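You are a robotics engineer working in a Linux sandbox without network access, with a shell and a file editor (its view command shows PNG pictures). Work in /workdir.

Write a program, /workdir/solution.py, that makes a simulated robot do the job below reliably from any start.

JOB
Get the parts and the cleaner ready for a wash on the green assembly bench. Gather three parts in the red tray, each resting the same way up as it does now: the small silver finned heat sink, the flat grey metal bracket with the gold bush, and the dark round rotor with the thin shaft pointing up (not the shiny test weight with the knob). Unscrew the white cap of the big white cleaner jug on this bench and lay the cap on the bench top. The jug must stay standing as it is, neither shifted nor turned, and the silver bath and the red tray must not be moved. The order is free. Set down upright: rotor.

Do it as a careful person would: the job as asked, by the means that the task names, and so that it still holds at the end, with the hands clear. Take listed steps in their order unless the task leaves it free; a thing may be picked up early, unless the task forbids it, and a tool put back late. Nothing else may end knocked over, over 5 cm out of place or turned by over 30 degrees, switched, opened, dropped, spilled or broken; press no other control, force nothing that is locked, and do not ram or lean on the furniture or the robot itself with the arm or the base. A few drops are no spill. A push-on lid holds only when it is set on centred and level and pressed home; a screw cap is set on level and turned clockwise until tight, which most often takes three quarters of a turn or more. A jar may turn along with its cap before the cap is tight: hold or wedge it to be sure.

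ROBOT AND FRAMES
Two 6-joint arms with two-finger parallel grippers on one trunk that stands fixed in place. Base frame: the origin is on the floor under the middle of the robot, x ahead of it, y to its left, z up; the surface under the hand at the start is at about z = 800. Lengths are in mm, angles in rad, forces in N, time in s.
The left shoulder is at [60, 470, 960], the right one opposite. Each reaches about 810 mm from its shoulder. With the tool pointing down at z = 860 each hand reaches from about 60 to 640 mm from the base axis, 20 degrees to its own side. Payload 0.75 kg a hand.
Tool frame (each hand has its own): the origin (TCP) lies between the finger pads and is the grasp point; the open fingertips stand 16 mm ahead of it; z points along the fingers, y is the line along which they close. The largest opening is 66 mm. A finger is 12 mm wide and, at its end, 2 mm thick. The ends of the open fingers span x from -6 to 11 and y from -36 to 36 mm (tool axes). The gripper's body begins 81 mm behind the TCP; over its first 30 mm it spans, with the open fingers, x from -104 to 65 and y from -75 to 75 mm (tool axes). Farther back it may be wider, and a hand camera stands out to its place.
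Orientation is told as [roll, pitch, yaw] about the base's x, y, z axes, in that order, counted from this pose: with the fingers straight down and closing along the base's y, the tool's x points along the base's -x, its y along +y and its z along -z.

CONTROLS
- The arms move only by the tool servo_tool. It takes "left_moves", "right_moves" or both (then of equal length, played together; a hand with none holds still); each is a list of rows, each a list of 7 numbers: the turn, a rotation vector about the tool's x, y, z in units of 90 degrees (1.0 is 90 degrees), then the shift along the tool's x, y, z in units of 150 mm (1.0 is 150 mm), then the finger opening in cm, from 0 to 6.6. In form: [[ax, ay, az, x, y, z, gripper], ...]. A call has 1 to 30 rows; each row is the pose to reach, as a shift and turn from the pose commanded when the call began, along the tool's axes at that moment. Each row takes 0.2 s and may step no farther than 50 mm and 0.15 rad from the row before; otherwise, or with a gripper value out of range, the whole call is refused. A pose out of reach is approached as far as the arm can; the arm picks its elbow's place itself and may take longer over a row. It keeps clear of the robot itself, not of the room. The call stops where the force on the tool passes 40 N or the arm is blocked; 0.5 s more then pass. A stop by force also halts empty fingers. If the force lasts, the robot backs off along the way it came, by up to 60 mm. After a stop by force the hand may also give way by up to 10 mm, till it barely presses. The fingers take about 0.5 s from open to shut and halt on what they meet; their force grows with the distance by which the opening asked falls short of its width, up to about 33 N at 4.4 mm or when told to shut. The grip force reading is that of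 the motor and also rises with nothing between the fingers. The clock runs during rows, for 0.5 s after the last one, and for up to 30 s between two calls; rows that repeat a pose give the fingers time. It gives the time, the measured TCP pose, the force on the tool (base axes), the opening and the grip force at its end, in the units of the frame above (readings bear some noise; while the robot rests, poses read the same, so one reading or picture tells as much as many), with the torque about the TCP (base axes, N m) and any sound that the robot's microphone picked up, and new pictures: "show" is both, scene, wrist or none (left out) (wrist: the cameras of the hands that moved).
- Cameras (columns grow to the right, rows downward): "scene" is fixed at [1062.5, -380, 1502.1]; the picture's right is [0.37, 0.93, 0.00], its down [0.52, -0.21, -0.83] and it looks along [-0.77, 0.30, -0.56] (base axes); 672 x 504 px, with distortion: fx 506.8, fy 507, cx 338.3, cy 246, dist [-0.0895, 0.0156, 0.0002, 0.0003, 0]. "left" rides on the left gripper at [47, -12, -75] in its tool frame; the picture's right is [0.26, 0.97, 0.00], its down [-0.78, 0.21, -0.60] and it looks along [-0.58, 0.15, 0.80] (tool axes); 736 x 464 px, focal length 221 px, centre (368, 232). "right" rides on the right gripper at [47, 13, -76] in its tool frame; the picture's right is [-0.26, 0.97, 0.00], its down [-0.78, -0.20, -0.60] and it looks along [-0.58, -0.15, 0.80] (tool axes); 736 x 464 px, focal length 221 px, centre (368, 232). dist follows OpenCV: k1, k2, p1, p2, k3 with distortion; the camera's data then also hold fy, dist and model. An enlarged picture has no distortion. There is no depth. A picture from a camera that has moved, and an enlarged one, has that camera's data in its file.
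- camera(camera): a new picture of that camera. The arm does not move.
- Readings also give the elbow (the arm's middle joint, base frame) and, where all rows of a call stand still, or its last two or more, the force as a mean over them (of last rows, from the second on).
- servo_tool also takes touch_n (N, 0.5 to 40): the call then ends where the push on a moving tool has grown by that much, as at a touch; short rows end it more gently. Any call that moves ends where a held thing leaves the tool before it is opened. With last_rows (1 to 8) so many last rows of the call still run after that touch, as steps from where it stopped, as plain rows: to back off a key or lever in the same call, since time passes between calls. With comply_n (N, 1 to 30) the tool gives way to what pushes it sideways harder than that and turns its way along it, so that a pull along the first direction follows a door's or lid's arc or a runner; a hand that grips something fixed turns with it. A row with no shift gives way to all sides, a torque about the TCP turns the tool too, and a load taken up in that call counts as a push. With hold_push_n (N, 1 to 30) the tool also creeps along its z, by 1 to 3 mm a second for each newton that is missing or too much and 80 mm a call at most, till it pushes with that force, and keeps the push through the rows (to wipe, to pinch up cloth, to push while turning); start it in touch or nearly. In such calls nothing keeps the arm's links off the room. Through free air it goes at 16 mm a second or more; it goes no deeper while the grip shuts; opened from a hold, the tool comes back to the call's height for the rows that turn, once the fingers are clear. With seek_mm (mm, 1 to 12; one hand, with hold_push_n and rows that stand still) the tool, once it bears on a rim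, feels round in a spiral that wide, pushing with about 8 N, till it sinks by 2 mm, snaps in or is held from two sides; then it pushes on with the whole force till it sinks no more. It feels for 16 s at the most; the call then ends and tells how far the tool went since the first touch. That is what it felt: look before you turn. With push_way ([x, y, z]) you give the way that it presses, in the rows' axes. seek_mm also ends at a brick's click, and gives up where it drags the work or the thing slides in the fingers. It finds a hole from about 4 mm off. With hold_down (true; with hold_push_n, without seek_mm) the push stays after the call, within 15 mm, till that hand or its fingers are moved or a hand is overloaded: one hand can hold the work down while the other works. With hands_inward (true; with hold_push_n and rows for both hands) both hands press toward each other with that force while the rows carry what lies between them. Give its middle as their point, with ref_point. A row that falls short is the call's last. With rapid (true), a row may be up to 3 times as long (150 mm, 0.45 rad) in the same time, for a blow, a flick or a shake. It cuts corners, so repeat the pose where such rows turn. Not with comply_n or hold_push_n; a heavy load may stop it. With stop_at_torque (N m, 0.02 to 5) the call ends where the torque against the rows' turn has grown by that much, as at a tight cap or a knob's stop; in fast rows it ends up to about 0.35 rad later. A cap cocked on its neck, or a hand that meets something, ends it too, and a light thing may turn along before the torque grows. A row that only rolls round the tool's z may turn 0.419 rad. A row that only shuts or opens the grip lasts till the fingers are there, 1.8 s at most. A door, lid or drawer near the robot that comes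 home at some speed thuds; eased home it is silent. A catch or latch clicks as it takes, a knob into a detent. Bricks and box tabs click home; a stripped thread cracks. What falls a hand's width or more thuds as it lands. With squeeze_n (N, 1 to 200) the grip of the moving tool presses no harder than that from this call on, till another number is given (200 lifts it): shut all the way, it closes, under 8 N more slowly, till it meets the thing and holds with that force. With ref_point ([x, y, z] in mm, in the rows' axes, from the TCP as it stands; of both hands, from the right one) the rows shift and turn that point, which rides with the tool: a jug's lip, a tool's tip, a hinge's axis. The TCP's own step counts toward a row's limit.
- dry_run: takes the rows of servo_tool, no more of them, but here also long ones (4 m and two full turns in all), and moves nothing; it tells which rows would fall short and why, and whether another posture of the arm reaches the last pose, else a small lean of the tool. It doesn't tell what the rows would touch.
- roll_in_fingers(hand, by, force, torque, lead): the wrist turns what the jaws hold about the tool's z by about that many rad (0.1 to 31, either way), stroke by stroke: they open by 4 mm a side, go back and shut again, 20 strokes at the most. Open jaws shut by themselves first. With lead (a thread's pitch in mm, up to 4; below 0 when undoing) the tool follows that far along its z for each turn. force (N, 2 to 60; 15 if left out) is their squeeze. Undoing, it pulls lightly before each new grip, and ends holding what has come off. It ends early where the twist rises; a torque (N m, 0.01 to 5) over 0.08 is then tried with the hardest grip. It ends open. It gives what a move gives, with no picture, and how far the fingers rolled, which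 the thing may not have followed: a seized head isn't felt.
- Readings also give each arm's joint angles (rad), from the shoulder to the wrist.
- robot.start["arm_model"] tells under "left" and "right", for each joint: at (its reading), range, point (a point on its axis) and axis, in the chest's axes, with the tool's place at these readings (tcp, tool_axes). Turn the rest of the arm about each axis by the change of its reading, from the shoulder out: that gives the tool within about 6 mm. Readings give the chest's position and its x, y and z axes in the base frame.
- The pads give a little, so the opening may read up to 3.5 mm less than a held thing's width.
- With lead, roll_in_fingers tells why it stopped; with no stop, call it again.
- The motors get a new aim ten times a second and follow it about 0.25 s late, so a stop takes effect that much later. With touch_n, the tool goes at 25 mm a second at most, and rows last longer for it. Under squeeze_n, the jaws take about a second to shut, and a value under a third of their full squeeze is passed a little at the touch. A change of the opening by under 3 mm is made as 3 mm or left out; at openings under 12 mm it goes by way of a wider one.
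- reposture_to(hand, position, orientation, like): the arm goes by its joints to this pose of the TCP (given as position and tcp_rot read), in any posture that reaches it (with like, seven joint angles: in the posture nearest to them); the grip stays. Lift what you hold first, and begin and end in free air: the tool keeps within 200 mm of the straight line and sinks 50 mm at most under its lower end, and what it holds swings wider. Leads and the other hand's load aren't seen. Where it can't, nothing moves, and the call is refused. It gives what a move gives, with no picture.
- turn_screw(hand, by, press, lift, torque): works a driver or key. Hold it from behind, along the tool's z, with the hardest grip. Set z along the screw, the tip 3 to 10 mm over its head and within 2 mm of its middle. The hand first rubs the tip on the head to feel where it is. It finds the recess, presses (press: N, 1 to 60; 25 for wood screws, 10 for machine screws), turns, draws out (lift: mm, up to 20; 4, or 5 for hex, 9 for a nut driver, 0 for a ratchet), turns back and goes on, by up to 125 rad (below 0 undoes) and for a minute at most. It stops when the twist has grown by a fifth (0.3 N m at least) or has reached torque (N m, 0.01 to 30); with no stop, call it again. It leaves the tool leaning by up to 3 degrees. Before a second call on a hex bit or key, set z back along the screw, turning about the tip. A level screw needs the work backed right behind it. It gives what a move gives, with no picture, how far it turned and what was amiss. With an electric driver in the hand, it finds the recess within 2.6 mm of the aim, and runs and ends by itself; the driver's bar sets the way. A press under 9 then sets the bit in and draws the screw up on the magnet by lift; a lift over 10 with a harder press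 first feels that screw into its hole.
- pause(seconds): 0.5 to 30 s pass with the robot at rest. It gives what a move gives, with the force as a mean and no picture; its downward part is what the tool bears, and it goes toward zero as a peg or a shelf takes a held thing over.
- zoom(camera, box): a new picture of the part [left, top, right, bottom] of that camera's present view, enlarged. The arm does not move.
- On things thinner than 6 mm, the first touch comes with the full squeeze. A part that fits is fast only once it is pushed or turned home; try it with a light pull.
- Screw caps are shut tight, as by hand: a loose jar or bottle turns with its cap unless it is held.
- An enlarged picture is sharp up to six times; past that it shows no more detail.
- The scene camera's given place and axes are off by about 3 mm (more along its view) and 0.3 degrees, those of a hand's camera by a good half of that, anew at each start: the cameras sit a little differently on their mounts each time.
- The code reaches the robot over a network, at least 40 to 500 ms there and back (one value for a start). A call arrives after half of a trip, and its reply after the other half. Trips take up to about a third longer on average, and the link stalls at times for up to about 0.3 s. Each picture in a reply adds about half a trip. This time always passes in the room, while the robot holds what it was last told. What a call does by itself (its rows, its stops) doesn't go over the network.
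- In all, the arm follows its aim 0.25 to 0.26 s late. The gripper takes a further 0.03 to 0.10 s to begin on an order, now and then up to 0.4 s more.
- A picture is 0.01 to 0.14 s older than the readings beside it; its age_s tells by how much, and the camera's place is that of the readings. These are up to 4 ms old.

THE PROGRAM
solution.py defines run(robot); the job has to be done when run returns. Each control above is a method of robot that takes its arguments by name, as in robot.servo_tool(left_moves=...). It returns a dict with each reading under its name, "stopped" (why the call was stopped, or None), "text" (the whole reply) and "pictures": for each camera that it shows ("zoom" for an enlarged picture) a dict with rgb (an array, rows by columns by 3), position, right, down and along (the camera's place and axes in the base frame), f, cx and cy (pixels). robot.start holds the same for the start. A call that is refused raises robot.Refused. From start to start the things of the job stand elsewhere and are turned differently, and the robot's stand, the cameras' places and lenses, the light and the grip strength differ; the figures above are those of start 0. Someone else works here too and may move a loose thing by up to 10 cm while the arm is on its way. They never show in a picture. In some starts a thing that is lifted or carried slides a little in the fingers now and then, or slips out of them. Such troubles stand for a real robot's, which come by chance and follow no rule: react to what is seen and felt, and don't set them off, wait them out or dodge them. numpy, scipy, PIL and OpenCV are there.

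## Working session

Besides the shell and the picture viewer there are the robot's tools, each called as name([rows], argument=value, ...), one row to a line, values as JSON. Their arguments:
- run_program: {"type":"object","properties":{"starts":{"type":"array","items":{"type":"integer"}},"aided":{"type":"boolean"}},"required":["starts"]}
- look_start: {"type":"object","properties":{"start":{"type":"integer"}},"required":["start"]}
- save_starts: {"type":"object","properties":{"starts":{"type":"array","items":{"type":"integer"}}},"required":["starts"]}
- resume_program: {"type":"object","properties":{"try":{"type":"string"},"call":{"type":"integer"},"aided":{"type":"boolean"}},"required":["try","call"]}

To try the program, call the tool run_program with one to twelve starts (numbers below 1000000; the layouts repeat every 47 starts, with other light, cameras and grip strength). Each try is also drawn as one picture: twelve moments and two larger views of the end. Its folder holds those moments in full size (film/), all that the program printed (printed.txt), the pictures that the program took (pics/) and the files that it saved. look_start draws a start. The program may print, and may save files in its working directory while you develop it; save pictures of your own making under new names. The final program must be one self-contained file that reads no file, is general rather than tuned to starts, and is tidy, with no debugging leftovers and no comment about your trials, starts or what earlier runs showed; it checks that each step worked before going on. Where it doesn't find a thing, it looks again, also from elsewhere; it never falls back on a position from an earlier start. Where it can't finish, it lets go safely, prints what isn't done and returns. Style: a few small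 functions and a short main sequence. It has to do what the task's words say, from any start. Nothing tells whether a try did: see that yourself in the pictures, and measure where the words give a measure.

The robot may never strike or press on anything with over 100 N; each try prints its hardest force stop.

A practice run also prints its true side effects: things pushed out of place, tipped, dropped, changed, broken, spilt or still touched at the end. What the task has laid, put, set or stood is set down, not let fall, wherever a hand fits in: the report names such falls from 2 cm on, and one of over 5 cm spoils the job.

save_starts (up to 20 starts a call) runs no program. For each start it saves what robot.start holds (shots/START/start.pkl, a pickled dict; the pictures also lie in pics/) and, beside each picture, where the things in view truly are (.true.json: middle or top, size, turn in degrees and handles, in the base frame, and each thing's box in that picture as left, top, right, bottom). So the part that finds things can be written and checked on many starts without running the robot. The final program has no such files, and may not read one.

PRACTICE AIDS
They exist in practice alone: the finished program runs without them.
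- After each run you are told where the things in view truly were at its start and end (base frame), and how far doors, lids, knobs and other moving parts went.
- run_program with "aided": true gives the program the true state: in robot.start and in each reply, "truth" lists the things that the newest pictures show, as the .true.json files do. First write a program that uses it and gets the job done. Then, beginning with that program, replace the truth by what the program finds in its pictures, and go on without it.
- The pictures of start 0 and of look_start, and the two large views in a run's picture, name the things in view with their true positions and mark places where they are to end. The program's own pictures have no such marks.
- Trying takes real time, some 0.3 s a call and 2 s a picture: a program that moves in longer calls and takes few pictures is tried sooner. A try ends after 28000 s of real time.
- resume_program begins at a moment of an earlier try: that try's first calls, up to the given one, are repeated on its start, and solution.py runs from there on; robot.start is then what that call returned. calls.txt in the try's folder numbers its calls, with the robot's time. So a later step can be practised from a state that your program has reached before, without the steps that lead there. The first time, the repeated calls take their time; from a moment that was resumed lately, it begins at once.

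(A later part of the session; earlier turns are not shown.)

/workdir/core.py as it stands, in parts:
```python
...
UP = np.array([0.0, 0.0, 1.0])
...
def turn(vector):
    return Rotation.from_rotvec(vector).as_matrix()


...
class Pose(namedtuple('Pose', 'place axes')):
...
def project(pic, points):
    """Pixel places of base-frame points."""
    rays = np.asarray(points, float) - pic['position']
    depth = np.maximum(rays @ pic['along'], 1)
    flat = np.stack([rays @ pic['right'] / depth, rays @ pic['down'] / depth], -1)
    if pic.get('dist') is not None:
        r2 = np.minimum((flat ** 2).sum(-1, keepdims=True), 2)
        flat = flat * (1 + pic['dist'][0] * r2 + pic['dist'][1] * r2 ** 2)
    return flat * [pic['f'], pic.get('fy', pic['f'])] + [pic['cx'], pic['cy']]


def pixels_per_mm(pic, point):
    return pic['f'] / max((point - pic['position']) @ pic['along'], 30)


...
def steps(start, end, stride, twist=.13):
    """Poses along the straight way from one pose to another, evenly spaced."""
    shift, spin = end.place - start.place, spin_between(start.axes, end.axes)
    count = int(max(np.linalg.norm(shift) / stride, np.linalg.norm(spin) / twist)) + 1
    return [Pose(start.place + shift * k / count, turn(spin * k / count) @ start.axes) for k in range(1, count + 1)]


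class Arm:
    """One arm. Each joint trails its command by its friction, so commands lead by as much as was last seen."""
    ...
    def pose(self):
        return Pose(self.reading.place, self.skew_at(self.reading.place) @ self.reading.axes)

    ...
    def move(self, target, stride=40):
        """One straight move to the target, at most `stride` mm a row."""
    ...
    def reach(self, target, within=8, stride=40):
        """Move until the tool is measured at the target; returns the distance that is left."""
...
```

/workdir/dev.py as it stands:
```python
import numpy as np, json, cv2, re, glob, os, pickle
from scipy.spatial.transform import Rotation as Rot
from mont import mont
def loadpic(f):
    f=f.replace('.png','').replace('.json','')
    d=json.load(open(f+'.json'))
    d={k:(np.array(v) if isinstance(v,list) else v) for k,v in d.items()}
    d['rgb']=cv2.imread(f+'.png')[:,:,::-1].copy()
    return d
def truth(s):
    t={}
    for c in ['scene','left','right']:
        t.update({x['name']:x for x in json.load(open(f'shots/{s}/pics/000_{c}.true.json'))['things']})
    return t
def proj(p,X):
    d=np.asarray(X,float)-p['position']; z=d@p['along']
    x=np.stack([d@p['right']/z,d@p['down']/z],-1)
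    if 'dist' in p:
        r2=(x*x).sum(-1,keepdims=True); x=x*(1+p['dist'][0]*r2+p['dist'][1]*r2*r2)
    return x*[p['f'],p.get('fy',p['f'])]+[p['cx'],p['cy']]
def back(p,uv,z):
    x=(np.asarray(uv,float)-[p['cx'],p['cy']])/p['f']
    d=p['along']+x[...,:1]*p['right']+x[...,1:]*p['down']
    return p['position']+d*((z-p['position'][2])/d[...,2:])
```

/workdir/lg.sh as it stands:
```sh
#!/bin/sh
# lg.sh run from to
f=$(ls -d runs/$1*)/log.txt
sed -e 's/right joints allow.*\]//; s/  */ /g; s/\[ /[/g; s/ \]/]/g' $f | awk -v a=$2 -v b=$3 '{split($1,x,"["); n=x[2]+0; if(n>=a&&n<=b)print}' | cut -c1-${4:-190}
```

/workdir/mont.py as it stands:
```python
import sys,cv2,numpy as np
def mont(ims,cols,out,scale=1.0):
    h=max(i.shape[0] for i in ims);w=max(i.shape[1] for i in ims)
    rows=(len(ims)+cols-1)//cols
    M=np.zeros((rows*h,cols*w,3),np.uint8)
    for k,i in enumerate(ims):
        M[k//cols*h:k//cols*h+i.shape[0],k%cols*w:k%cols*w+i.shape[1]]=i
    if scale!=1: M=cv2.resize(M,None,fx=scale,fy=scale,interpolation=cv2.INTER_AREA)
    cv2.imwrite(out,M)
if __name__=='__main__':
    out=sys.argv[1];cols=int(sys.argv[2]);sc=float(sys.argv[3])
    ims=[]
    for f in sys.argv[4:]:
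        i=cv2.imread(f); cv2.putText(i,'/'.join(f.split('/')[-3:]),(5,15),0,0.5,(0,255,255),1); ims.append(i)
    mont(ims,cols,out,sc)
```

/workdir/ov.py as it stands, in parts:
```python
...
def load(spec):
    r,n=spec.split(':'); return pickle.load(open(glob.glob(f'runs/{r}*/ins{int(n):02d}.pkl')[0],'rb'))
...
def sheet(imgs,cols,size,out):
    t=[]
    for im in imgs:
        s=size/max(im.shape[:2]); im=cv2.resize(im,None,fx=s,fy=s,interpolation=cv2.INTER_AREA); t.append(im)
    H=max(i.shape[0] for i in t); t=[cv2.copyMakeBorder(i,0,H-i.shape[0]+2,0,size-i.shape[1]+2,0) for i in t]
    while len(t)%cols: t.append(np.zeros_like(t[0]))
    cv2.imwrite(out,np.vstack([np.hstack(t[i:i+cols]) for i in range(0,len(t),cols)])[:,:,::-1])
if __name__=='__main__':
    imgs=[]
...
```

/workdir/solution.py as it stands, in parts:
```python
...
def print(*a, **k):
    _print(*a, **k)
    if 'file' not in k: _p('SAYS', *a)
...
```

```bash
cd /workdir; cat > sm.sh <<'E'
#!/bin/sh
# sm.sh run from to : summary of a log
./lg.sh $1 ${2:-0} ${3:-9999} 400 | grep -v " move \| grip \| roll " | sed -e 's/ guess \[[^]]*\] -*[0-9]*//; s/ tilt 0//; s/\.0//g; s/INSPECT/I/; s/the commanded pose is now the measured one//; s/(the readings are from after the stop)//' | cut -c1-${4:-150}
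E
chmod +x sm.sh; ./sm.sh 018_start3; ./lg.sh 018_start3 52 75 170 | grep "move\|grip"
```

```text
[2 1s] FIND bath [0.67] [402.3 263.8 800.] -0 true [404, 261, 1108] 0
[5 6s] I 1 jug [0.55, 0.58, 0.61, 0.63, 0.58] [399.9 253.3 807.1] -0 true [404, 261, 1108] 0 skew [-3.5 0.3 0.4]
[9 12s] I 2 cap [0.69, 0.63, 0.69, 0.6, 0.69] [404.4 257.1 1097.7] -43 true [404, 261, 1108] 0 skew [0.3 -0. 0.4]
[46 73s] I 3 cap [0.93] [410.3 493.4 802.1] -0 true [411, 494, 811] -160 skew [0.1 2.8 0.4]
[50 78s] FIND tray [0.95] [476.9 30.4 800.] -1 true [478, 27, 811] 180
[53 83s] I 4 tray [0.95] [478.7 27.6 796.9] -1 true [478, 27, 811] 180 skew [-2. -0. 2.2]
[56 88s] FIND heat sink [0.89] [400.7 -349.2 800.] 24 true [401, -349, 811] -156
[57 88s] FIND rotor [0.91] [615.1 -116.8 800.] -0 true [615, -116, 825] 161
[58 88s] FIND bracket [0.82] [559. -242.2 800.] 158 true [559, -241, 811] -22
[59 88s] TRAY [0.95] False
[59 88s] GRIP bracket angle 180 lean 0.33
[62 97s] I 5 bracket [0.92] [561.4 -241.5 798.] 158 true [559, -241, 811] -22 skew [-1.4 0.1 2.2]
[64 99s] I 6 bracket [0.92] [561.3 -241.9 797.7] 157 true [559, -241, 811] -22 skew [-1.2 0. 2.2]
[70 107s] CARRY 42
[73 112s] TRAY [0.87] True
[73 112s] CARRY 42
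[76 115s] TRAY [0.88] False
[85 127s] I 7 bracket [0.93] [427.9 53.4 801.5] -149 true [426, 53, 815] 31 skew [-1.4 -0.1 2.2]
[89 134s] FIND rotor [0.91] [615.1 -116.9 800.] -0 true [615, -116, 825] 161
[90 134s] FIND heat sink [0.89] [400.6 -349.2 800.] 24 true [401, -349, 811] -156
[91 134s] TRAY [0.94] False
[91 134s] GRIP heat sink angle -90 lean 0.77
[94 143s] I 8 heat sink [0.8] [404.3 -359.4 798.1] 23 true [401, -349, 811] -156 skew [-3.1 1.1 2.2]
[96 145s] I 9 heat sink [0.79] [403.5 -358.1 797.1] 23 true [401, -349, 811] -156 skew [-1.8 1. 2.2]
[100 151s] CARRY 51
[103 157s] TRAY [0.84] False
[111 167s] I 10 heat sink [0.85] [535.4 68.3 802.6] 135 true [528, 65, 815] -45 skew [-2.4 -1.9 2.2]
[115 174s] FIND rotor [0.91] [615. -116.8 800.] -0 true [615, -116, 825] 161
[116 174s] TRAY [0.94] False
[116 174s] GRIP rotor angle 60 lean 0.77
[119 182s] I 11 rotor [0.88] [613.1 -123.1 799.9] -0 true [615, -116, 825] 161 skew [-4. 4. 2.3]
[121 184s] I 12 rotor [0.85] [618. -119.3 796.9] -0 true [615, -116, 825] 161 skew [-5.5 5.6 2.3]
[127 192s] CARRY 51
[130 196s] TRAY [0.8] False
[137 205s] I 13 rotor [0.68, 0.67, 0.68, 0.68, 0.68] [399.5 96.6 803.3] 45 true [395, 107, 829] -155 skew [-6.6 3.7 2.2]
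[138 205s] FIND tray [0.88] [474.3 75.4 800.] 9 true [474, 74, 811] -171
[142 212s] I 14 tray [0.72, 0.95] [476.3 74.9 797.8] 9 true [474, 74, 811] -171 skew [-2.4 -0.2 2.]
[143 212s] I 15 heat sink [0.84] [542.9 80.3 813.9] 134 true [528, 65, 815] -45 skew [-2.7 -4. 1.9]
[144 212s] I 16 rotor [0.69, 0.38, 0.69, 0.68, 0.69] [393.2 96.9 799.] 45 true [395, 107, 829] -155 skew [-3. 1.9 2.1]
[145 212s] I 17 bracket [0.93] [428.9 54.1 803.9] -149 true [427, 54, 815] 31 skew [-2.5 -0.4 2.]
[147 220s] END
[52 83s] move r [392.8 -70.5 1060.] err [-1.3 1.5 0.3] [-0.3 -0.1 0.3] F [-13. -14. -8.] g 66.0 q [0.9 0.2 1.3 -0. 1.1 0.] 
[54 87s] move r [300.3 -469.5 1158.5] err [-0.9 0.7 1.8] [0.1 -0.6 0.3] F [-9. 3. -12.] g 66.0 q [-0. -0.3 1.6 0. 1.9 0.] 
[55 88s] move r [300.3 -469.5 1158.5] err [0.3 -1.2 2.1] [0. -0.2 -0.4] F [-9. 1. -10.] g 66.0 q [-0. -0.3 1.6 0. 1.9 0.] 
[60 96s] move r [555.3 -240.8 940.] err [3.1 -1.4 -5.2] [-0.1 0.1 -0.] F [-19. -11. -4.] g 66.0 q [0.5 0.6 1.2 -0.2 1.2 1.] 
[61 97s] move r [555.3 -240.8 897.4] err [-0.7 -1.2 -1.5] [-0.3 0.1 -0.3] F [3. 2. 6.] g 66.0 q [0.5 0.6 1.3 -0.3 1.1 1.] 
[63 99s] move r [552.2 -237.7 851.1] err [0.4 -0.1 0.6] [-0.1 0.4 -0.1] F [4. 3. 6.] g 66.0 q [0.5 0.7 1.3 -0.3 1. 1.1] 
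[65 101s] move r [561.1 -241.9 827.4] err [5.6 -1.8 5.3] [0.5 -0.8 -0.4] F [-5. -3. 3.] g 66.0 q [0.5 0.7 1.3 -0.3 0.9 1.1] 
[66 102s] move r [561.1 -241.9 827.4] err [-1. -2.4 -0.2] [-0.3 0.1 -0.4] F [-1. -1. 3.] g 66.0 q [0.5 0.7 1.3 -0.3 0.9 1.1] 
[67 103s] move r [561.1 -241.9 827.4] err [-1.9 -0. -0.9] [0.2 0.3 -0.2] F [-15. -9. 3.] g 66.0 q [0.5 0.7 1.3 -0.3 0.9 1.1] 
[68 104s] grip 44 -> 44.0 [559.4 -241.6 826.6] F [-15. -9. 3.]
[69 106s] move r [561.1 -241.9 822.4] err [0.9 1.3 3.1] [0.1 -0. 0.3] F [-16. -10. 6.] g 43.8 q [0.5 0.7 1.3 -0.3 0.9 1.1] 
[70 107s] grip 0 -> 34.2 [563.6 -240.4 825.6] F [-13. -8. 6.]
[71 109s] move r [563.6 -240.4 864.4] err [-3.4 -0.8 -11.8] [-0.7 1.3 0.2] F [-1. 0. -11.] g 34.2 q [0.5 0.7 1.3 -0.3 1. 1.1] 
[72 112s] move r [438.5 27.7 863.6] err [-0.9 -0.9 -8.1] [-0.6 0.1 0.1] F [-16. -24. -1.] g 34.2 q [0.9 0.9 0.9 -0.1 1.1 0.2] 
[74 114s] move r [437.6 26.8 864.4] err [-0.6 0.1 -3.8] [-0.4 0.3 0.2] F [4. 2. -7.] g 34.2 q [0.9 0.9 0.9 -0. 1.1 0.2] 
[75 115s] move r [425.9 49.7 863.6] err [0.9 -2.5 -5.5] [-0.8 -0.3 -0.] F [-17. -29. -3.] g 34.2 q [1. 1. 0.7 -0.2 1.2 0.6] 
```

View /workdir/runs/018_start3/film.png

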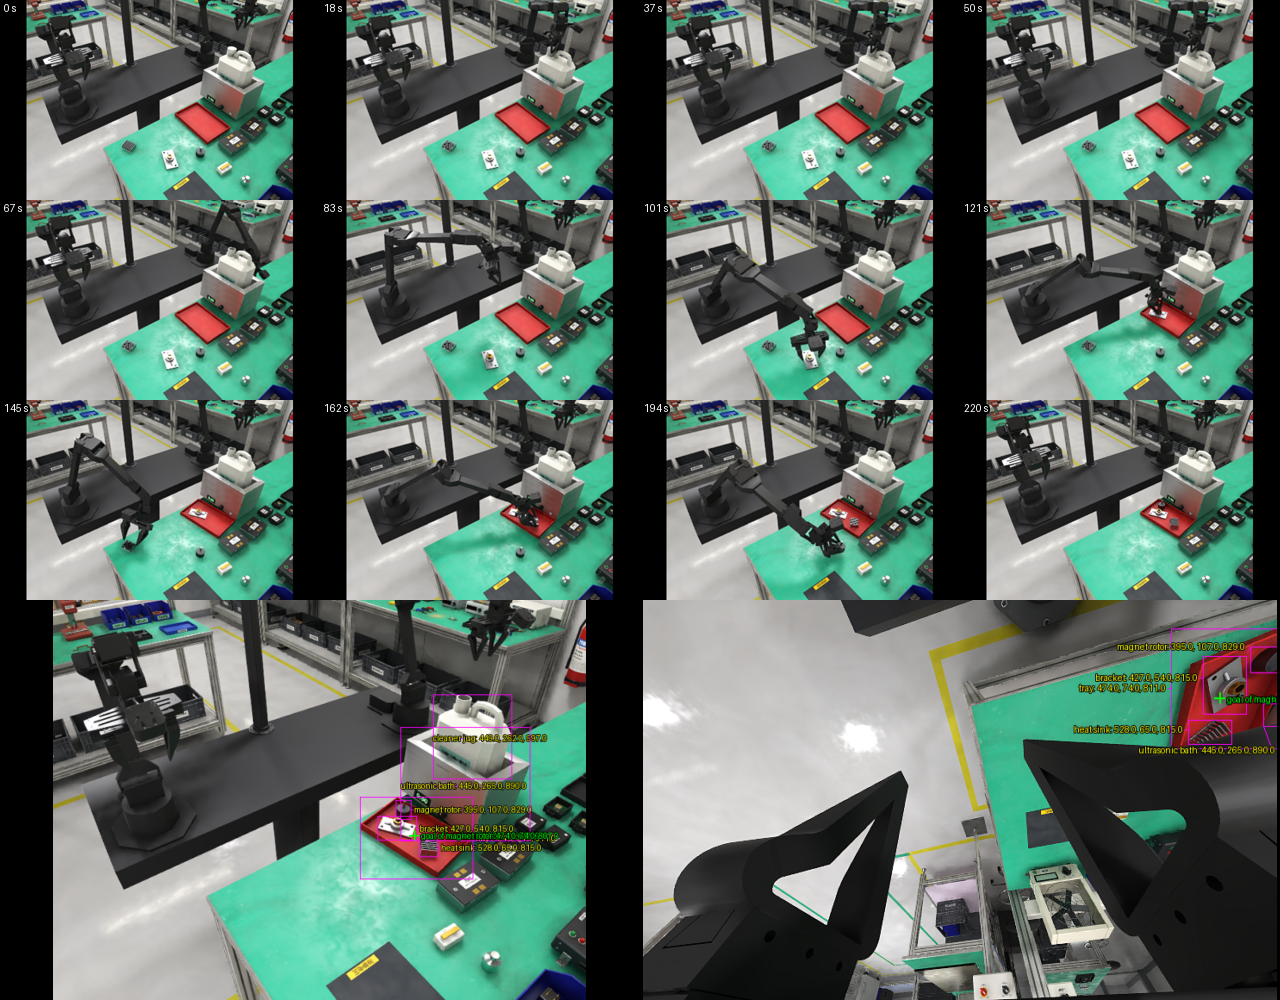

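```bash
cd /workdir; cat > exp3.py <<'E'

np.set_printoptions(suppress=True, precision=1, linewidth=200)
def run(robot):
    robot.start['pictures']={'right':None}; a = Arm(robot, 'right'); a.opening=0; log = open('log.txt','w')
    a.skew=turn(np.radians([-1.2,0,2.2]))
    def tell(w):
        z=robot.zoom(camera='scene', box=[250,150,600,400]); T={t['name']:t for t in z['truth']}
        print(w, a.pose.place, [(n,T[n]['centre'],T[n]['yaw'],T[n]['tilt']) for n in ('tray','bracket') if n in T], file=log, flush=True)
    tell('start')
    p=a.pose
    a.reach(Pose(np.array([563.6,-240.4,900]),p.axes),3); tell('up')
    t=Pose(np.array([438.5,27.7,900]),turn(UP*1.1)@p.axes)
    for k in steps(a.pose,t,70,1): a.move(k); tell('way')
E
cat core.py exp3.py > solution.py;  ./sm.sh 018_start7 48 175; ./lg.sh 018_start7 105 125 170 | grep "move\|grip"
```

```text
[50 72s] I 3 cap [0.93] [452.4 526.4 802.5] 15 true [455, 526, 811] -144 skew [-0.4 0. 0.4]
[54 77s] FIND tray [0.95] [457.8 60.2 800.] 81 true [455, 62, 811] 81
[57 81s] I 4 tray [0.94] [451.6 63.3 799.4] 81 true [455, 62, 811] 81 skew [1.7 1.6 2.3]
[60 86s] FIND heat sink [0.9] [517.8 -162.1 800.] 103 true [523, -164, 811] -77
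[65 86s] FIND rotor [0.73, 0.54, 0.48, 0.74, 0.62] [726.5 -333.3 800.] 0 true [731, -336, 825] -173
[66 86s] FIND bracket [0.95] [553.1 -308.4 800.] 65 true [557, -311, 811] -115
[67 86s] TRAY [0.94] False
[67 86s] GRIP bracket angle 0 lean 0.33
[70 94s] I 5 bracket [0.92] [552.6 -312.1 798.6] 66 true [557, -311, 811] -115 skew [3.4 0.7 2.4]
[74 97s] I 6 bracket [0.91] [552.5 -312.2 799.1] 66 true [557, -311, 811] -115 skew [3.4 0.8 2.4]
[79 103s] CARRY 42
[82 107s] TRAY [0.84] False
[90 115s] I 7 bracket [0.92] [445.3 26.7 807.1] 43 true [452, 21, 815] -137 skew [3.1 1.5 2.4]
[98 121s] FIND rotor [0.73, 0.45, 0.42, 0.75, 0.62] [726.4 -333.2 800.] 0 true [731, -336, 825] -173
[99 121s] FIND heat sink [0.9] [517.8 -162.1 800.] 103 true [523, -164, 811] -77
[100 121s] TRAY [0.94] False
[100 121s] GRIP heat sink angle 0 lean 0.66
[103 131s] I 8 heat sink [0.85] [516.9 -164.8 788.8] 104 true [523, -164, 811] -77 skew [2.8 -0.6 2.4]
[105 132s] I 9 heat sink [0.86] [516.8 -163.5 789.5] 105 true [523, -164, 811] -77 skew [2.9 -1.2 2.4]
[109 138s] CARRY 57
[112 142s] TRAY [0.85] False
[120 150s] I 10 heat sink [0.87] [440.8 121.5 800.6] 74 true [450, 117, 815] -107 skew [2.3 1.2 2.4]
[128 156s] FIND rotor [0.73, 0.43, 0.57, 0.74, 0.39] [726.4 -333.2 800.] 0 true [731, -336, 825] -173
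[129 156s] TRAY [0.94] False
[129 156s] GRIP rotor angle 30 lean 0.66
[132 164s] I 11 rotor [0.66, 0.57, 0.66, 0.67, 0.66] [716.8 -334.4 798.5] 0 true [731, -336, 825] -173 skew [0.7 5.9 2.3]
[134 165s] I 12 rotor [0.62, 0.63, 0.63, 0.63, 0.63] [718.8 -330.4 796.9] 0 true [731, -336, 825] -173 skew [1.4 4.2 2.3]
[138 171s] CARRY 57
[140 175s] TEXT / stopped in row 6 (right hand): the held thing left the tool; 
[140 175s] SAYS gather: stopped in row 6 (right hand): the held thing left the tool; 
[147 184s] FIND tray [0.95] [451.6 63.4 800.] 81 true [455, 62, 811] 81
[151 189s] I 13 tray [0.94] [450.9 63.9 801.1] 81 true [455, 62, 811] 81 skew [1.6 1.9 1.9]
[152 189s] I 14 bracket [0.92] [445.1 26.6 809.5] 43 true [452, 21, 815] -137 skew [2.5 1.1 1.9]
[153 189s] I 15 heat sink [0.88] [448.3 120.3 785.5] 74 true [450, 117, 815] -107 skew [0.8 3.8 1.9]
[160 194s] FIND rotor [0.64, 0.42, 0.49, 0.5, 0.52] [666.1 -230.5 800.] -0 true [670, -242, 818] 176 tilt 90
[161 194s] TRAY [0.94] False
[161 194s] GRIP rotor angle -15 lean 0.77
[164 202s] I 16 rotor [0.48, 0.47, 0.46, 0.5, 0.48] the hand does not see the rotor standing where it was expected true [670, -242, 818] 176 tilt 90 s
[164 202s] SAYS gather: the hand does not see the rotor standing where it was expected
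[170 209s] FIND tray [0.9] [450.3 64.2 800.] 81 true [455, 62, 811] 81
[174 215s] I 17 tray [0.94] [452.3 63.4 800.8] 81 true [455, 62, 811] 81 skew [1.5 1.7 1.6]
[175 215s] I 18 bracket [0.92] [445.7 25.8 808.9] 42 true [452, 21, 815] -137 skew [2.5 1.1 1.6]
[106 134s] move r [517.5 -166.4 815.] err [-0.3 -0.3 1.] [0.1 0.1 -0.2] F [-17. -8. 3.] g 66.0 q [0.4 0.8 1.3 0.7 1.1 -1.7] 
[107 135s] grip 60 -> 60.1 [517.2 -165.5 815.6] F [-12. -5. 4.]
[108 136s] move r [517.5 -166.4 810.] err [3.2 -4.9 0.3] [-0.2 -0.3 -0.1] F [-18. -5. 4.] g 60.3 q [0.4 0.8 1.3 0.7 1.1 -1.8] 
[109 138s] grip 0 -> 39.3 [522.3 -172. 810.3] F [-5. -2. 4.]
[110 139s] move r [522.3 -172. 866.6] err [-0.1 -0.6 -12.2] [-0.5 0.9 -0.4] F [1. 1. -9.] g 39.3 q [0.4 0.7 1.2 0.7 1.1 -1.7] 
[111 142s] move r [438.9 112.9 876.6] err [-2.5 -2.3 -7.] [-1. 0.4 0.4] F [-19. -27. -1.] g 39.3 q [1. 1. 0.7 0.2 0.9 -0.4] 
[113 143s] move r [438.9 112.9 854.] err [1.5 -5.1 -7.8] [-1. 0.1 0.1] F [3. 5. 5.] g 39.3 q [0.9 1. 0.7 0.2 0.8 -0.4] 
[114 144s] move r [438.9 112.9 854.] err [-0.6 0.2 -1.8] [-0.1 0. 0.1] F [-3. -4. -6.] g 39.3 q [1. 1. 0.7 0.2 0.8 -0.4] 
[115 146s] move r [438.9 112.9 823.] err [-0.7 0.2 -0.3] [-0.1 0.1 -0.] F [1. 0. 5.] g 39.3 q [1. 1.1 0.8 0.2 0.7 -0.5] 
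[116 146s] grip 53 -> 53.3 [438.5 113.2 821.2] F [11. 14. 7.]
[117 148s] move r [438.9 112.9 879.] err [0.6 0.2 -2.5] [-0.5 -0.1 -0.3] F [-2. -3. -8.] g 53.3 q [1. 1. 0.7 0.2 0.9 -0.4] 
[118 149s] grip 66 -> 66.0 [439.9 113.5 878.4] F [-2. -2. -8.]
[119 150s] move r [431.9 86.7 891.5] err [2.1 -0. 3.2] [-0. -0.4 -0.2] F [18. 26. -1.] g 66.0 q [0.9 0.8 0.9 0.2 0.8 -0.5] 
[121 151s] move r [434. 86.7 940.] err [-0.6 0.6 0.5] [0.2 0.1 0.3] F [1. 3. -8.] g 66.0 q [0.9 0.8 0.8 0.2 0.9 -0.4] 
[122 155s] move r [300.8 -470.3 1158.3] err [0.5 1.6 -0.9] [0.5 -0.9 0.7] F [-9. 0. -12.] g 66.0 q [0. -0.4 1.6 -0. 1.9 0.1] 
[123 156s] move r [300.8 -470.3 1158.3] err [-0.1 0.4 0.] [0.5 -0.1 0.3] F [-9. 0. -12.] g 66.0 q [0. -0.3 1.6 -0. 1.9 0.1] 
```

resume_program(try="018_start3", call=71, aided=true)

```text
start 3: the program ran to its end; ended at 124 s after 16 calls; force stops 0; side effects: new bracket is still touched; picture: runs/019_start3/film.png
truly, at the start (base frame, mm): heat sink middle [401.0, -349.0, 811.0], turned -156.0 degrees; tray middle [478.0, 27.0, 811.0], turned 180.0 degrees; bracket middle [559.0, -241.0, 811.0], turned -22.0 degrees; magnet rotor middle [615.0, -116.0, 825.0], turned 161.0 degrees; cleaner jug middle [449.0, 261.0, 997.0], turned 0.0 degrees; assembly bench top top [704.0, 450.0, 800.0], turned -90.0 degrees; cleaner jug cap middle [404.0, 261.0, 1108.0], turned 0.0 degrees; ultrasonic bath middle [445.0, 265.0, 890.0], turned 0.0 degrees
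truly, at the end (base frame, mm): heat sink middle [401.0, -349.0, 811.0], turned -156.0 degrees; tray middle [478.0, 27.0, 811.0], turned 180.0 degrees; bracket middle [440.0, 29.0, 886.0], turned 42.0 degrees; magnet rotor middle [615.0, -116.0, 825.0], turned 161.0 degrees; cleaner jug middle [449.0, 262.0, 997.0], turned 0.0 degrees; assembly bench top top [704.0, 450.0, 800.0], turned -90.0 degrees; bracket bush middle [439.0, 29.0, 898.0], slid to 0.0 (shut 0.0, open 8.0); ultrasonic bath timer knob middle [479.0, 168.0, 832.0], turned to 0.0 degrees (shut 0.0, open 270.0); ultrasonic bath power button middle [539.0, 174.0, 826.0], slid to -0.0 (shut 0.0, open 2.0); ultrasonic bath middle [445.0, 265.0, 890.0], turned 0.0 degrees; control unit screw middle [668.0, -3.0, 835.0], slid to 6.0 (shut 0.0, open 6.0); control unit lid middle [670.0, 43.0, 832.0], turned to -0.0 degrees (shut 0.0, open 110.0); control unit screw middle [672.0, 89.0, 835.0], slid to 6.0 (shut 0.0, open 6.0); control unit middle [670.0, 43.0, 815.0], turned -93.0 degrees; control unit screw middle [673.0, 147.0, 841.0], slid to 0.0 (shut 0.0, open 6.0); control unit lid middle [670.0, 193.0, 832.0], turned to -0.0 degrees (shut 0.0, open 110.0)
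truly, parts that move: ultrasonic bath timer knob turns from 0 (shut) to 270 (open) degrees: 0 at the start, 0 to 0 on the way, 0 at the end; ultrasonic bath power button slides from 0 (shut) to 2 (open) mm: -0 at the start, -0 to -0 on the way, -0 at the end; control unit screw slides from 0 (shut) to 6 (open) mm: 0 at the start, 0 to 6 on the way, 0 at the end; control unit lid turns from 0 (shut) to 110 (open) degrees: -0 at the start, -0 to -0 on the way, -0 at the end; bracket bush slides from 0 (shut) to 8 (open) mm: 0 at the start, 0 to 0 on the way, 0 at the end; connector pin row slides from 0 (shut) to 6 (open) mm: 0 at the start, 0 to 0 on the way, 0 at the end; ioniser power switch turns from 0 (shut) to 90 (open) degrees: 0 at the start, 0 to 0 on the way, 0 at the end; control unit lid turns from 0 (shut) to 110 (open) degrees: -0 at the start, -0 to -0 on the way, -0 at the end
```

```bash
cd /workdir; cat runs/019_start3/log.txt
```

```text
start [ 560.3 -241.3  852.4] [('tray', [478.0, 27.0, 811.0], 180.0, 0), ('bracket', [559.0, -239.0, 838.0], -21.0, 1)]
up [ 565.4 -239.3  907.5] [('tray', [478.0, 27.0, 811.0], 180.0, 0), ('bracket', [564.0, -237.0, 885.0], -21.0, 1)]
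way [ 540.5 -185.5  912. ] [('tray', [478.0, 27.0, 811.0], 180.0, 0), ('bracket', [539.0, -183.0, 890.0], -8.0, 1)]
way [ 512.9 -133.1  910.8] [('tray', [478.0, 27.0, 811.0], 180.0, 0), ('bracket', [512.0, -132.0, 889.0], 4.0, 1)]
way [490.1 -78.5 911.8] [('tray', [478.0, 27.0, 811.0], 180.0, 0), ('bracket', [489.0, -77.0, 890.0], 17.0, 1)]
way [463.9 -24.7 909.8] [('tray', [478.0, 27.0, 811.0], 180.0, 0), ('bracket', [463.0, -24.0, 888.0], 30.0, 1)]
way [441.   28.5 907.7] [('tray', [478.0, 27.0, 811.0], 180.0, 0), ('bracket', [439.0, 29.0, 886.0], 42.0, 1)]
```

```bash
cd /workdir; ./lg.sh 018_start7 130 146 170 | grep "move\|grip"; python ov.py v/a.png 3 520 018_start7:11 018_start7:12 018_start7:16 018_start3:11 018_start3:12 018_start3:13
```

```text
[130 162s] move r [700.4 -348.3 940.] err [-0.9 4. -3.7] [0.8 0.4 -0.2] F [-22. -4. -0.] g 66.0 q [0.1 0.7 1.1 0.3 0.7 -0.5] 
[131 164s] move r [700.4 -348.3 888.1] err [-2.1 1.9 -2.9] [0.2 0.7 0.] F [5. 1. 6.] g 66.0 q [0.1 0.8 1.1 0.3 0.6 -0.6] 
[133 165s] move r [698.4 -345.1 842.7] err [0.3 -0.7 -0.5] [-0.1 0.1 -0.3] F [5. 1. 5.] g 66.0 q [0.1 0.8 1.3 0.5 0.4 -0.8] 
[135 168s] move r [716.3 -331.8 822.5] err [-0.1 -1.8 1.4] [0.1 -0. -0.1] F [-22. -4. 3.] g 66.0 q [0.1 0.9 1.1 0.4 0.5 -0.7] 
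[136 168s] grip 56 -> 55.9 [716.3 -333.7 824.] F [-23. -3. 4.]
[137 169s] move r [716.3 -331.8 817.5] err [1. 0.9 1.1] [0.1 -0. 0.5] F [-20. -3. 5.] g 55.9 q [0.2 0.9 1.1 0.4 0.5 -0.7] 
[138 171s] grip 0 -> 36.9 [719.8 -331.4 819.7] F [-7. -1. 4.]
[139 173s] move r [719.8 -331.4 874.1] err [1.5 2. -0.2] [-0.1 0.4 0.4] F [-1. -0. -11.] g 36.9 q [0.2 0.8 1.1 0.4 0.6 -0.6] 
[140 175s] move r [479.5 -24.8 876.6] err [121.1 -148.1 7.5] [0.8 -1.5 -36.5] F [4. 2. 0.] g 0.0 q [0.4 0.7 1.3 0.7 0.7 -1.3] stopped in row 6 (right hand): the held thin
[141 176s] grip 14 -> 14.0 [600.6 -173. 884.] F [5. 1. 1.]
[142 178s] move r [600.6 -173. 939.] err [1.3 -0.5 14.3] [0.7 -1.7 -0.7] F [0. 1. -8.] g 14.0 q [0.4 0.6 1.3 0.6 0.8 -1.2] 
[143 179s] grip 66 -> 65.5 [601.6 -174.5 956.2] F [-3. -0. -8.]
[144 182s] move r [300.8 -470.3 1158.3] err [-9.6 -1.8 7.3] [0.8 -2. -0.7] F [3. 2. -7.] g 65.5 q [0. -0.4 1.6 -0. 1.8 0.1] 
[145 183s] move r [300.8 -470.3 1158.3] err [-6. -2.6 5.1] [0.3 -1.3 -0.6] F [-8. -2. -10.] g 65.5 q [0. -0.4 1.6 -0. 1.8 0.1] 
[146 184s] move r [300.8 -470.3 1158.3] err [0.2 -1. 1.5] [-0.1 -0.2 -0.6] F [-9. -1. -11.] g 65.5 q [0. -0.4 1.6 -0. 1.8 0.1] 
```

View /workdir/v/a.png

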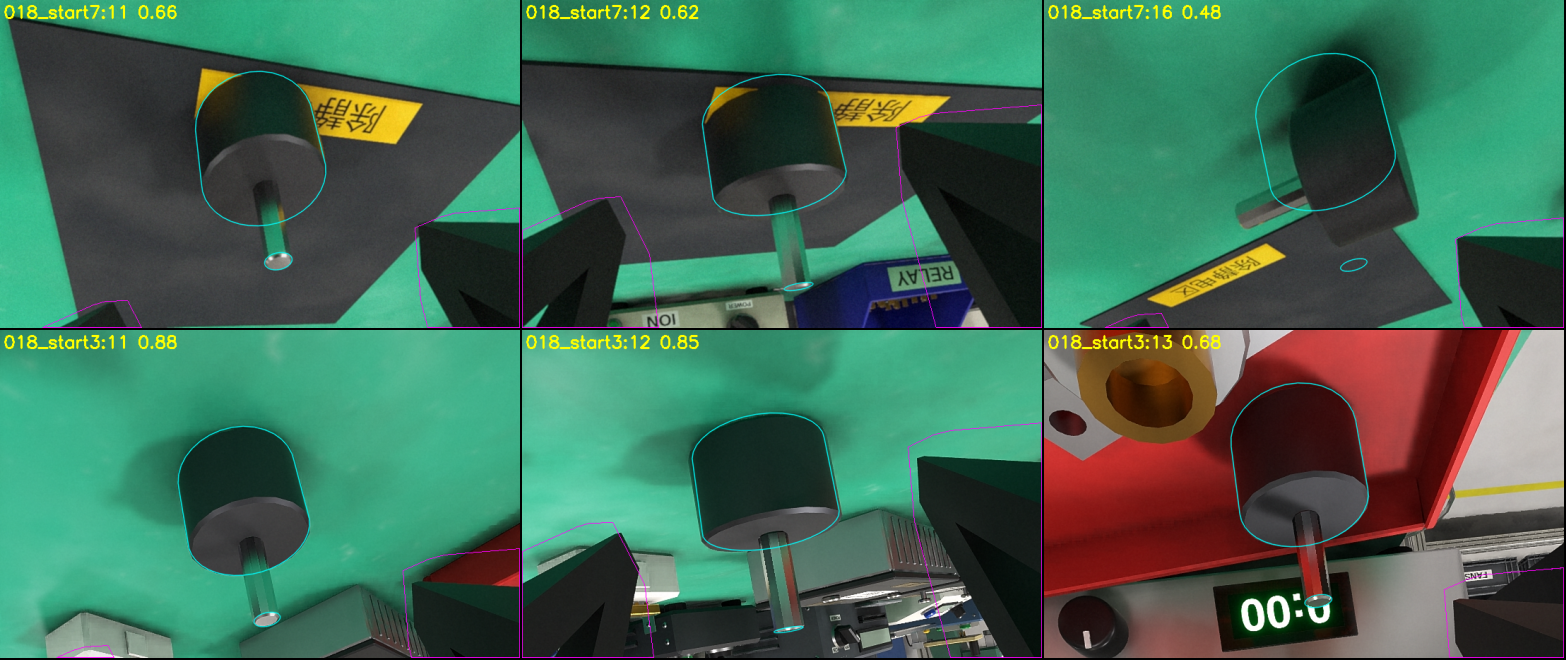

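```bash
cd /workdir; ./sm.sh 018_start9 0 400 135 | grep -v "TRAY\|CARRY\|FIND heat\|FIND br"; ./sm.sh 018_start16 0 150 135 | grep -v "TRAY\|CARRY\|FIND heat\|FIND br"; grep -B6 -A1 "force on the tool" runs/018_start9/log.txt | sed -e 's/  */ /g' | cut -c1-170 | head -9
```

```text
[2 1s] FIND bath [0.64] [447. 292.8 800.] -0 true [454, 288, 1108] 0
[5 6s] I 1 jug [0.58, 0.59, 0.59, 0.65, 0.54] [452.7 288.1 798.2] -0 true [454, 288, 1108] 0 skew [-0.3 0.5 1.7]
[10 14s] I 2 cap [0.71, 0.71, 0.71, 0.7, 0.71] [454. 288.5 1095.4] -43 true [454, 288, 1108] 0 skew [1. -1.6 1.7]
[47 77s] I 3 cap [0.94] [449.8 525.3 798.8] 15 true [452, 526, 811] -147 skew [0. 0.8 1.7]
[51 83s] FIND tray [0.95] [501.8 23.3 800.] 40 true [507, 18, 811] -140
[54 88s] I 4 tray [0.95] [509.5 19.9 801.8] 40 true [507, 18, 811] -140 skew [2.4 1.5 -1.7]
[80 115s] FIND rotor [0.58, 0.48, 0.4, 0.44, 0.52, 0.41, 0.45, 0.62, 0.54, 0.58, 0.48, 0.44, 0.45, 0.55] [740.2 -201.1 800.] 0 true [73
[82 115s] GRIP bracket angle 0 lean 0.44
[85 127s] I 5 bracket [0.9] [666.1 -347.1 798.5] 53 true [667, -349, 811] 53 skew [3.6 1.4 -1.7]
[87 129s] I 6 bracket [0.86] [665.5 -346.9 798.7] 54 true [667, -349, 811] 53 skew [3.6 1.5 -1.7]
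[104 152s] I 7 bracket [0.93] [479.5 11.6 806.5] 59 true [483, 6, 815] 59 skew [3.5 1.5 -1.7]
[112 159s] FIND rotor [0.6, 0.49, 0.57, 0.42, 0.54] [872.8 -16.1 800.] 0 true [737, -191, 825] 38
[114 159s] GRIP heat sink angle 0 lean 0.66
[117 171s] I 8 heat sink [0.88] [575.4 -317.6 791.2] 88 true [578, -320, 811] 88 skew [2.8 1.5 -1.7]
[119 173s] I 9 heat sink [0.9] [575. -317. 792.3] 89 true [578, -320, 811] 88 skew [2.8 1.1 -1.7]
[130 190s] TEXT / stops so far: 1, the hardest at 40 N / stopped in row 2 (right hand): the force on the tool passed its limit at 40 N 
[130 190s] SAYS gather: stopped in row 2 (right hand): the force on the tool passed its limit at 40 N ; 
[145 205s] FIND rotor [0.58, 0.48, 0.57, 0.43, 0.52] [873.2 -16.5 800.] 0 true [737, -191, 825] 38
[146 205s] GRIP rotor angle 30 lean 0.77
[152 224s] I 10 rotor [0.48, 0.38, 0.51, 0.37, 0.37] the hand does not see the rotor standing where it was expected true [737, -191, 82
[152 224s] SAYS gather: the hand does not see the rotor standing where it was expected
[159 235s] FIND tray [0.95] [509.4 20.1 800.] 40 true [507, 18, 811] -140
[163 241s] I 11 tray [0.95] [507.4 21.6 802.1] 40 true [507, 18, 811] -140 skew [3. 1.5 -1.8]
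[164 241s] I 12 bracket [0.93] [479.5 10.4 808.] 59 true [483, 6, 815] 59 skew [3.7 1.5 -1.8]
[190 270s] FIND rotor [0.58, 0.49, 0.52, 0.42, 0.5, 0.36, 0.55, 0.57, 0.53, 0.58, 0.48, 0.54, 0.43, 0.54] the rotor was not found true 
[192 270s] GRIP heat sink angle 0 lean 0.66
[196 283s] I 13 heat sink [0.72] [568.2 41.9 804.7] 29 true [566, 27, 815] 28 skew [4.1 2.7 -1.8]
[223 312s] FIND rotor [0.57, 0.47, 0.56, 0.42, 0.55, 0.4, 0.53, 0.6, 0.6, 0.58, 0.49, 0.53, 0.44, 0.53] [731.4 -190.3 800.] -0 true [73
[224 312s] GRIP rotor angle 30 lean 0.77
[227 322s] I 14 rotor [0.68, 0.69, 0.68, 0.69, 0.69] [727.6 -186.1 798.9] -0 true [737, -191, 825] 38 skew [3.3 7.1 -2.]
[232 328s] I 15 rotor [0.78, 0.77, 0.74, 0.79, 0.78] [731.6 -183. 799.3] -0 true [737, -191, 825] 38 skew [3.4 7.7 -2.]
[247 351s] I 16 rotor [0.63, 0.57, 0.48, 0.46, 0.63] [478.8 -73.4 797.6] 75 true [482, -67, 829] 110 skew [-0.2 3.4 -2.1]
[248 351s] FIND tray [0.7] [507.4 21.4 800.] 40 true [507, 18, 811] -140
[252 358s] I 17 tray [0.95] [508.6 20.4 801.4] 40 true [507, 18, 811] -140 skew [2.6 1.5 -1.8]
[253 358s] I 18 heat sink [0.88] [567. 28.8 802.9] 29 true [566, 27, 815] 28 skew [2.6 1.9 -1.8]
[254 358s] I 19 bracket [0.93] [479.5 10.4 807.6] 59 true [483, 6, 815] 59 skew [3.7 1.5 -1.8]
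[255 358s] I 20 rotor [0.75, 0.46, 0.75, 0.75, 0.75] [469.5 -69.1 810.4] 75 true [482, -67, 829] 110 skew [4.2 3.6 -1.9]
[258 366s] END
[2 1s] FIND bath [0.7] [405.3 346.8 800.] -0 true [404, 341, 1108] 0
[5 5s] I 1 jug [0.67, 0.73] [399.5 342.3 800.3] -0 true [404, 341, 1108] 0 skew [1.5 -0.2 -1.3]
[9 10s] I 2 cap [0.71, 0.72, 0.71, 0.71, 0.72] [400.5 343. 1097.2] -43 true [404, 341, 1108] 0 skew [1.8 0.4 -1.3]
[46 73s] I 3 cap [0.93] [412.8 582.9 800.3] 15 true [416, 583, 811] -160 skew [1.5 0.6 -1.3]
[50 78s] FIND tray [0.95] [455.1 41.9 800.] 32 true [454, 36, 811] -148
[53 82s] I 4 tray [0.89] [461.7 39.7 804.6] 32 true [454, 36, 811] -148 skew [-3.6 0.8 -1.9]
[60 87s] FIND rotor [0.6, 0.49, 0.44, 0.52, 0.47] [525.4 -270.7 800.] -0 true [711, -137, 825] 14
[63 87s] GRIP bracket angle 0 lean 0.22
[66 97s] I 5 bracket [0.92] [522.2 -275.8 804.3] 83 true [519, -276, 811] -95 skew [-3.5 2.3 -1.8]
[68 98s] I 6 bracket [0.92] [523.1 -277. 804.3] 83 true [519, -276, 811] -95 skew [-2.9 2.7 -1.8]
[85 119s] I 7 bracket [0.92] [429.1 -0.5 807.3] 32 true [432, -1, 815] -147 skew [-3. 1.4 -1.8]
[93 125s] FIND rotor [0.59, 0.5, 0.44, 0.35, 0.44] [459.7 29.3 800.] 0 true [711, -137, 825] 14
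[95 125s] GRIP heat sink angle 0 lean 0.44
[98 135s] I 8 heat sink [0.87] [384.3 -299.2 801.8] 33 true [381, -295, 811] -144 skew [-1.4 3.9 -1.8]
[100 136s] I 9 heat sink [0.87] [386.9 -302.8 802.8] 32 true [381, -295, 811] -144 skew [-0.8 2.2 -1.8]
[117 158s] I 10 heat sink [0.91] [390.7 40.6 809.7] 120 true [390, 38, 815] -58 skew [-4.2 5.1 -1.8]
[143 183s] FIND rotor [0.54, 0.41, 0.5, 0.33, 0.46, 0.4, 0.49, 0.5, 0.58, 0.55, 0.37, 0.43, 0.35, 0.45] the rotor was not found true [7
[143 183s] SAYS gather: the rotor was not found
[149 192s] FIND tray [0.95] [461.6 39.7 800.] 32 true [454, 36, 811] -148
[125 182s] grip 0 -> 39.1 [ 578. -319.5 813.6] F [-14. -0. 4.]
[125 182s] CARRY 56
[126 184s] move r [ 578. -319.5 868.9] err [-1.4 -0.9 -8.5] [-0.2 1.4 0. ] F [ 0. 0. -10.] g 39.1 q [ 0.1 0.7 1.3 0.7 1.2 -1.8] 
[127 187s] move r [558. 35.7 878.3] err [ 1.2 -0.2 -8.6] [-1.2 0.4 0.4] F [-21. -27. -0.] g 39.1 q [ 0.9 1.1 0.6 -0.3 0.9 0.4] 
[128 187s] TRAY [0.88] False
[129 188s] move r [558. 35.7 856.3] err [ 0.2 -1. -3.7] [-0.7 0.7 -0.2] F [20. 23. -2.] g 39.1 q [ 0.9 1.1 0.6 -0.3 0.8 0.4] 
[130 190s] TEXT right joints allow a turn about the tool's z of: [2.618, -3.491] / stops so far: 1, the hardest at 40 N / stopped in row 2 (right hand): the force on the 
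[130 190s] move r [558. 35.7 856.3] err [ -0.6 -2.1 -11.7] [-0.6 0.8 -0.4] F [-12. -13. -2.] g 39.1 q [ 0.9 1.1 0.6 -0.3 0.8 0.4] stopped in row 2 (right hand): the force
[130 190s] SAYS gather: stopped in row 2 (right hand): the force on the tool passed its limit at 40 N (the readings are from after the stop); the commanded pose is now th
```

```bash
cd /workdir; cat > crops.py <<'E'
"""crops of the rotor in saved scene zooms"""
import glob,sys,numpy as np,cv2,json
from dev import loadpic,truth
import core as C, ov
def scenezooms(run):
    for f in sorted(glob.glob(f'runs/{run}/pics/*zoom.json')):
        d=json.load(open(f))
        if d['position'][2]>1300: yield f
if __name__=='__main__':
    imgs=[]
    for run in sys.argv[1:]:
        s=int(run.split('start')[1]); t=np.array([*truth(s)['magnet rotor']['centre'][:2],800.]); n=0
        for f in scenezooms(run):
            p=loadpic(f); u=C.project(p,t+[0,0,20]); k=C.pixels_per_mm(p,t); r=int(70*k); H,W=p['rgb'].shape[:2]
            if 20<u[0]<W-20 and 20<u[1]<H-20 and n<4 and (n==0 or abs(k-k0)>.02):
                im=cv2.getRectSubPix(p['rgb'],(2*r,2*r),tuple(map(float,u))); im=cv2.resize(im,(380,380),interpolation=cv2.INTER_CUBIC); cv2.putText(im,f"{s} {f[-13:-10]} {k:.2f}",(5,25),0,.7,(255,255,0),2); imgs.append(im); n+=1; k0=k
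    ov.sheet(imgs,4,380,'v/a.png')
E
python crops.py 018_start9 018_start16
```

```text
(no output)
```

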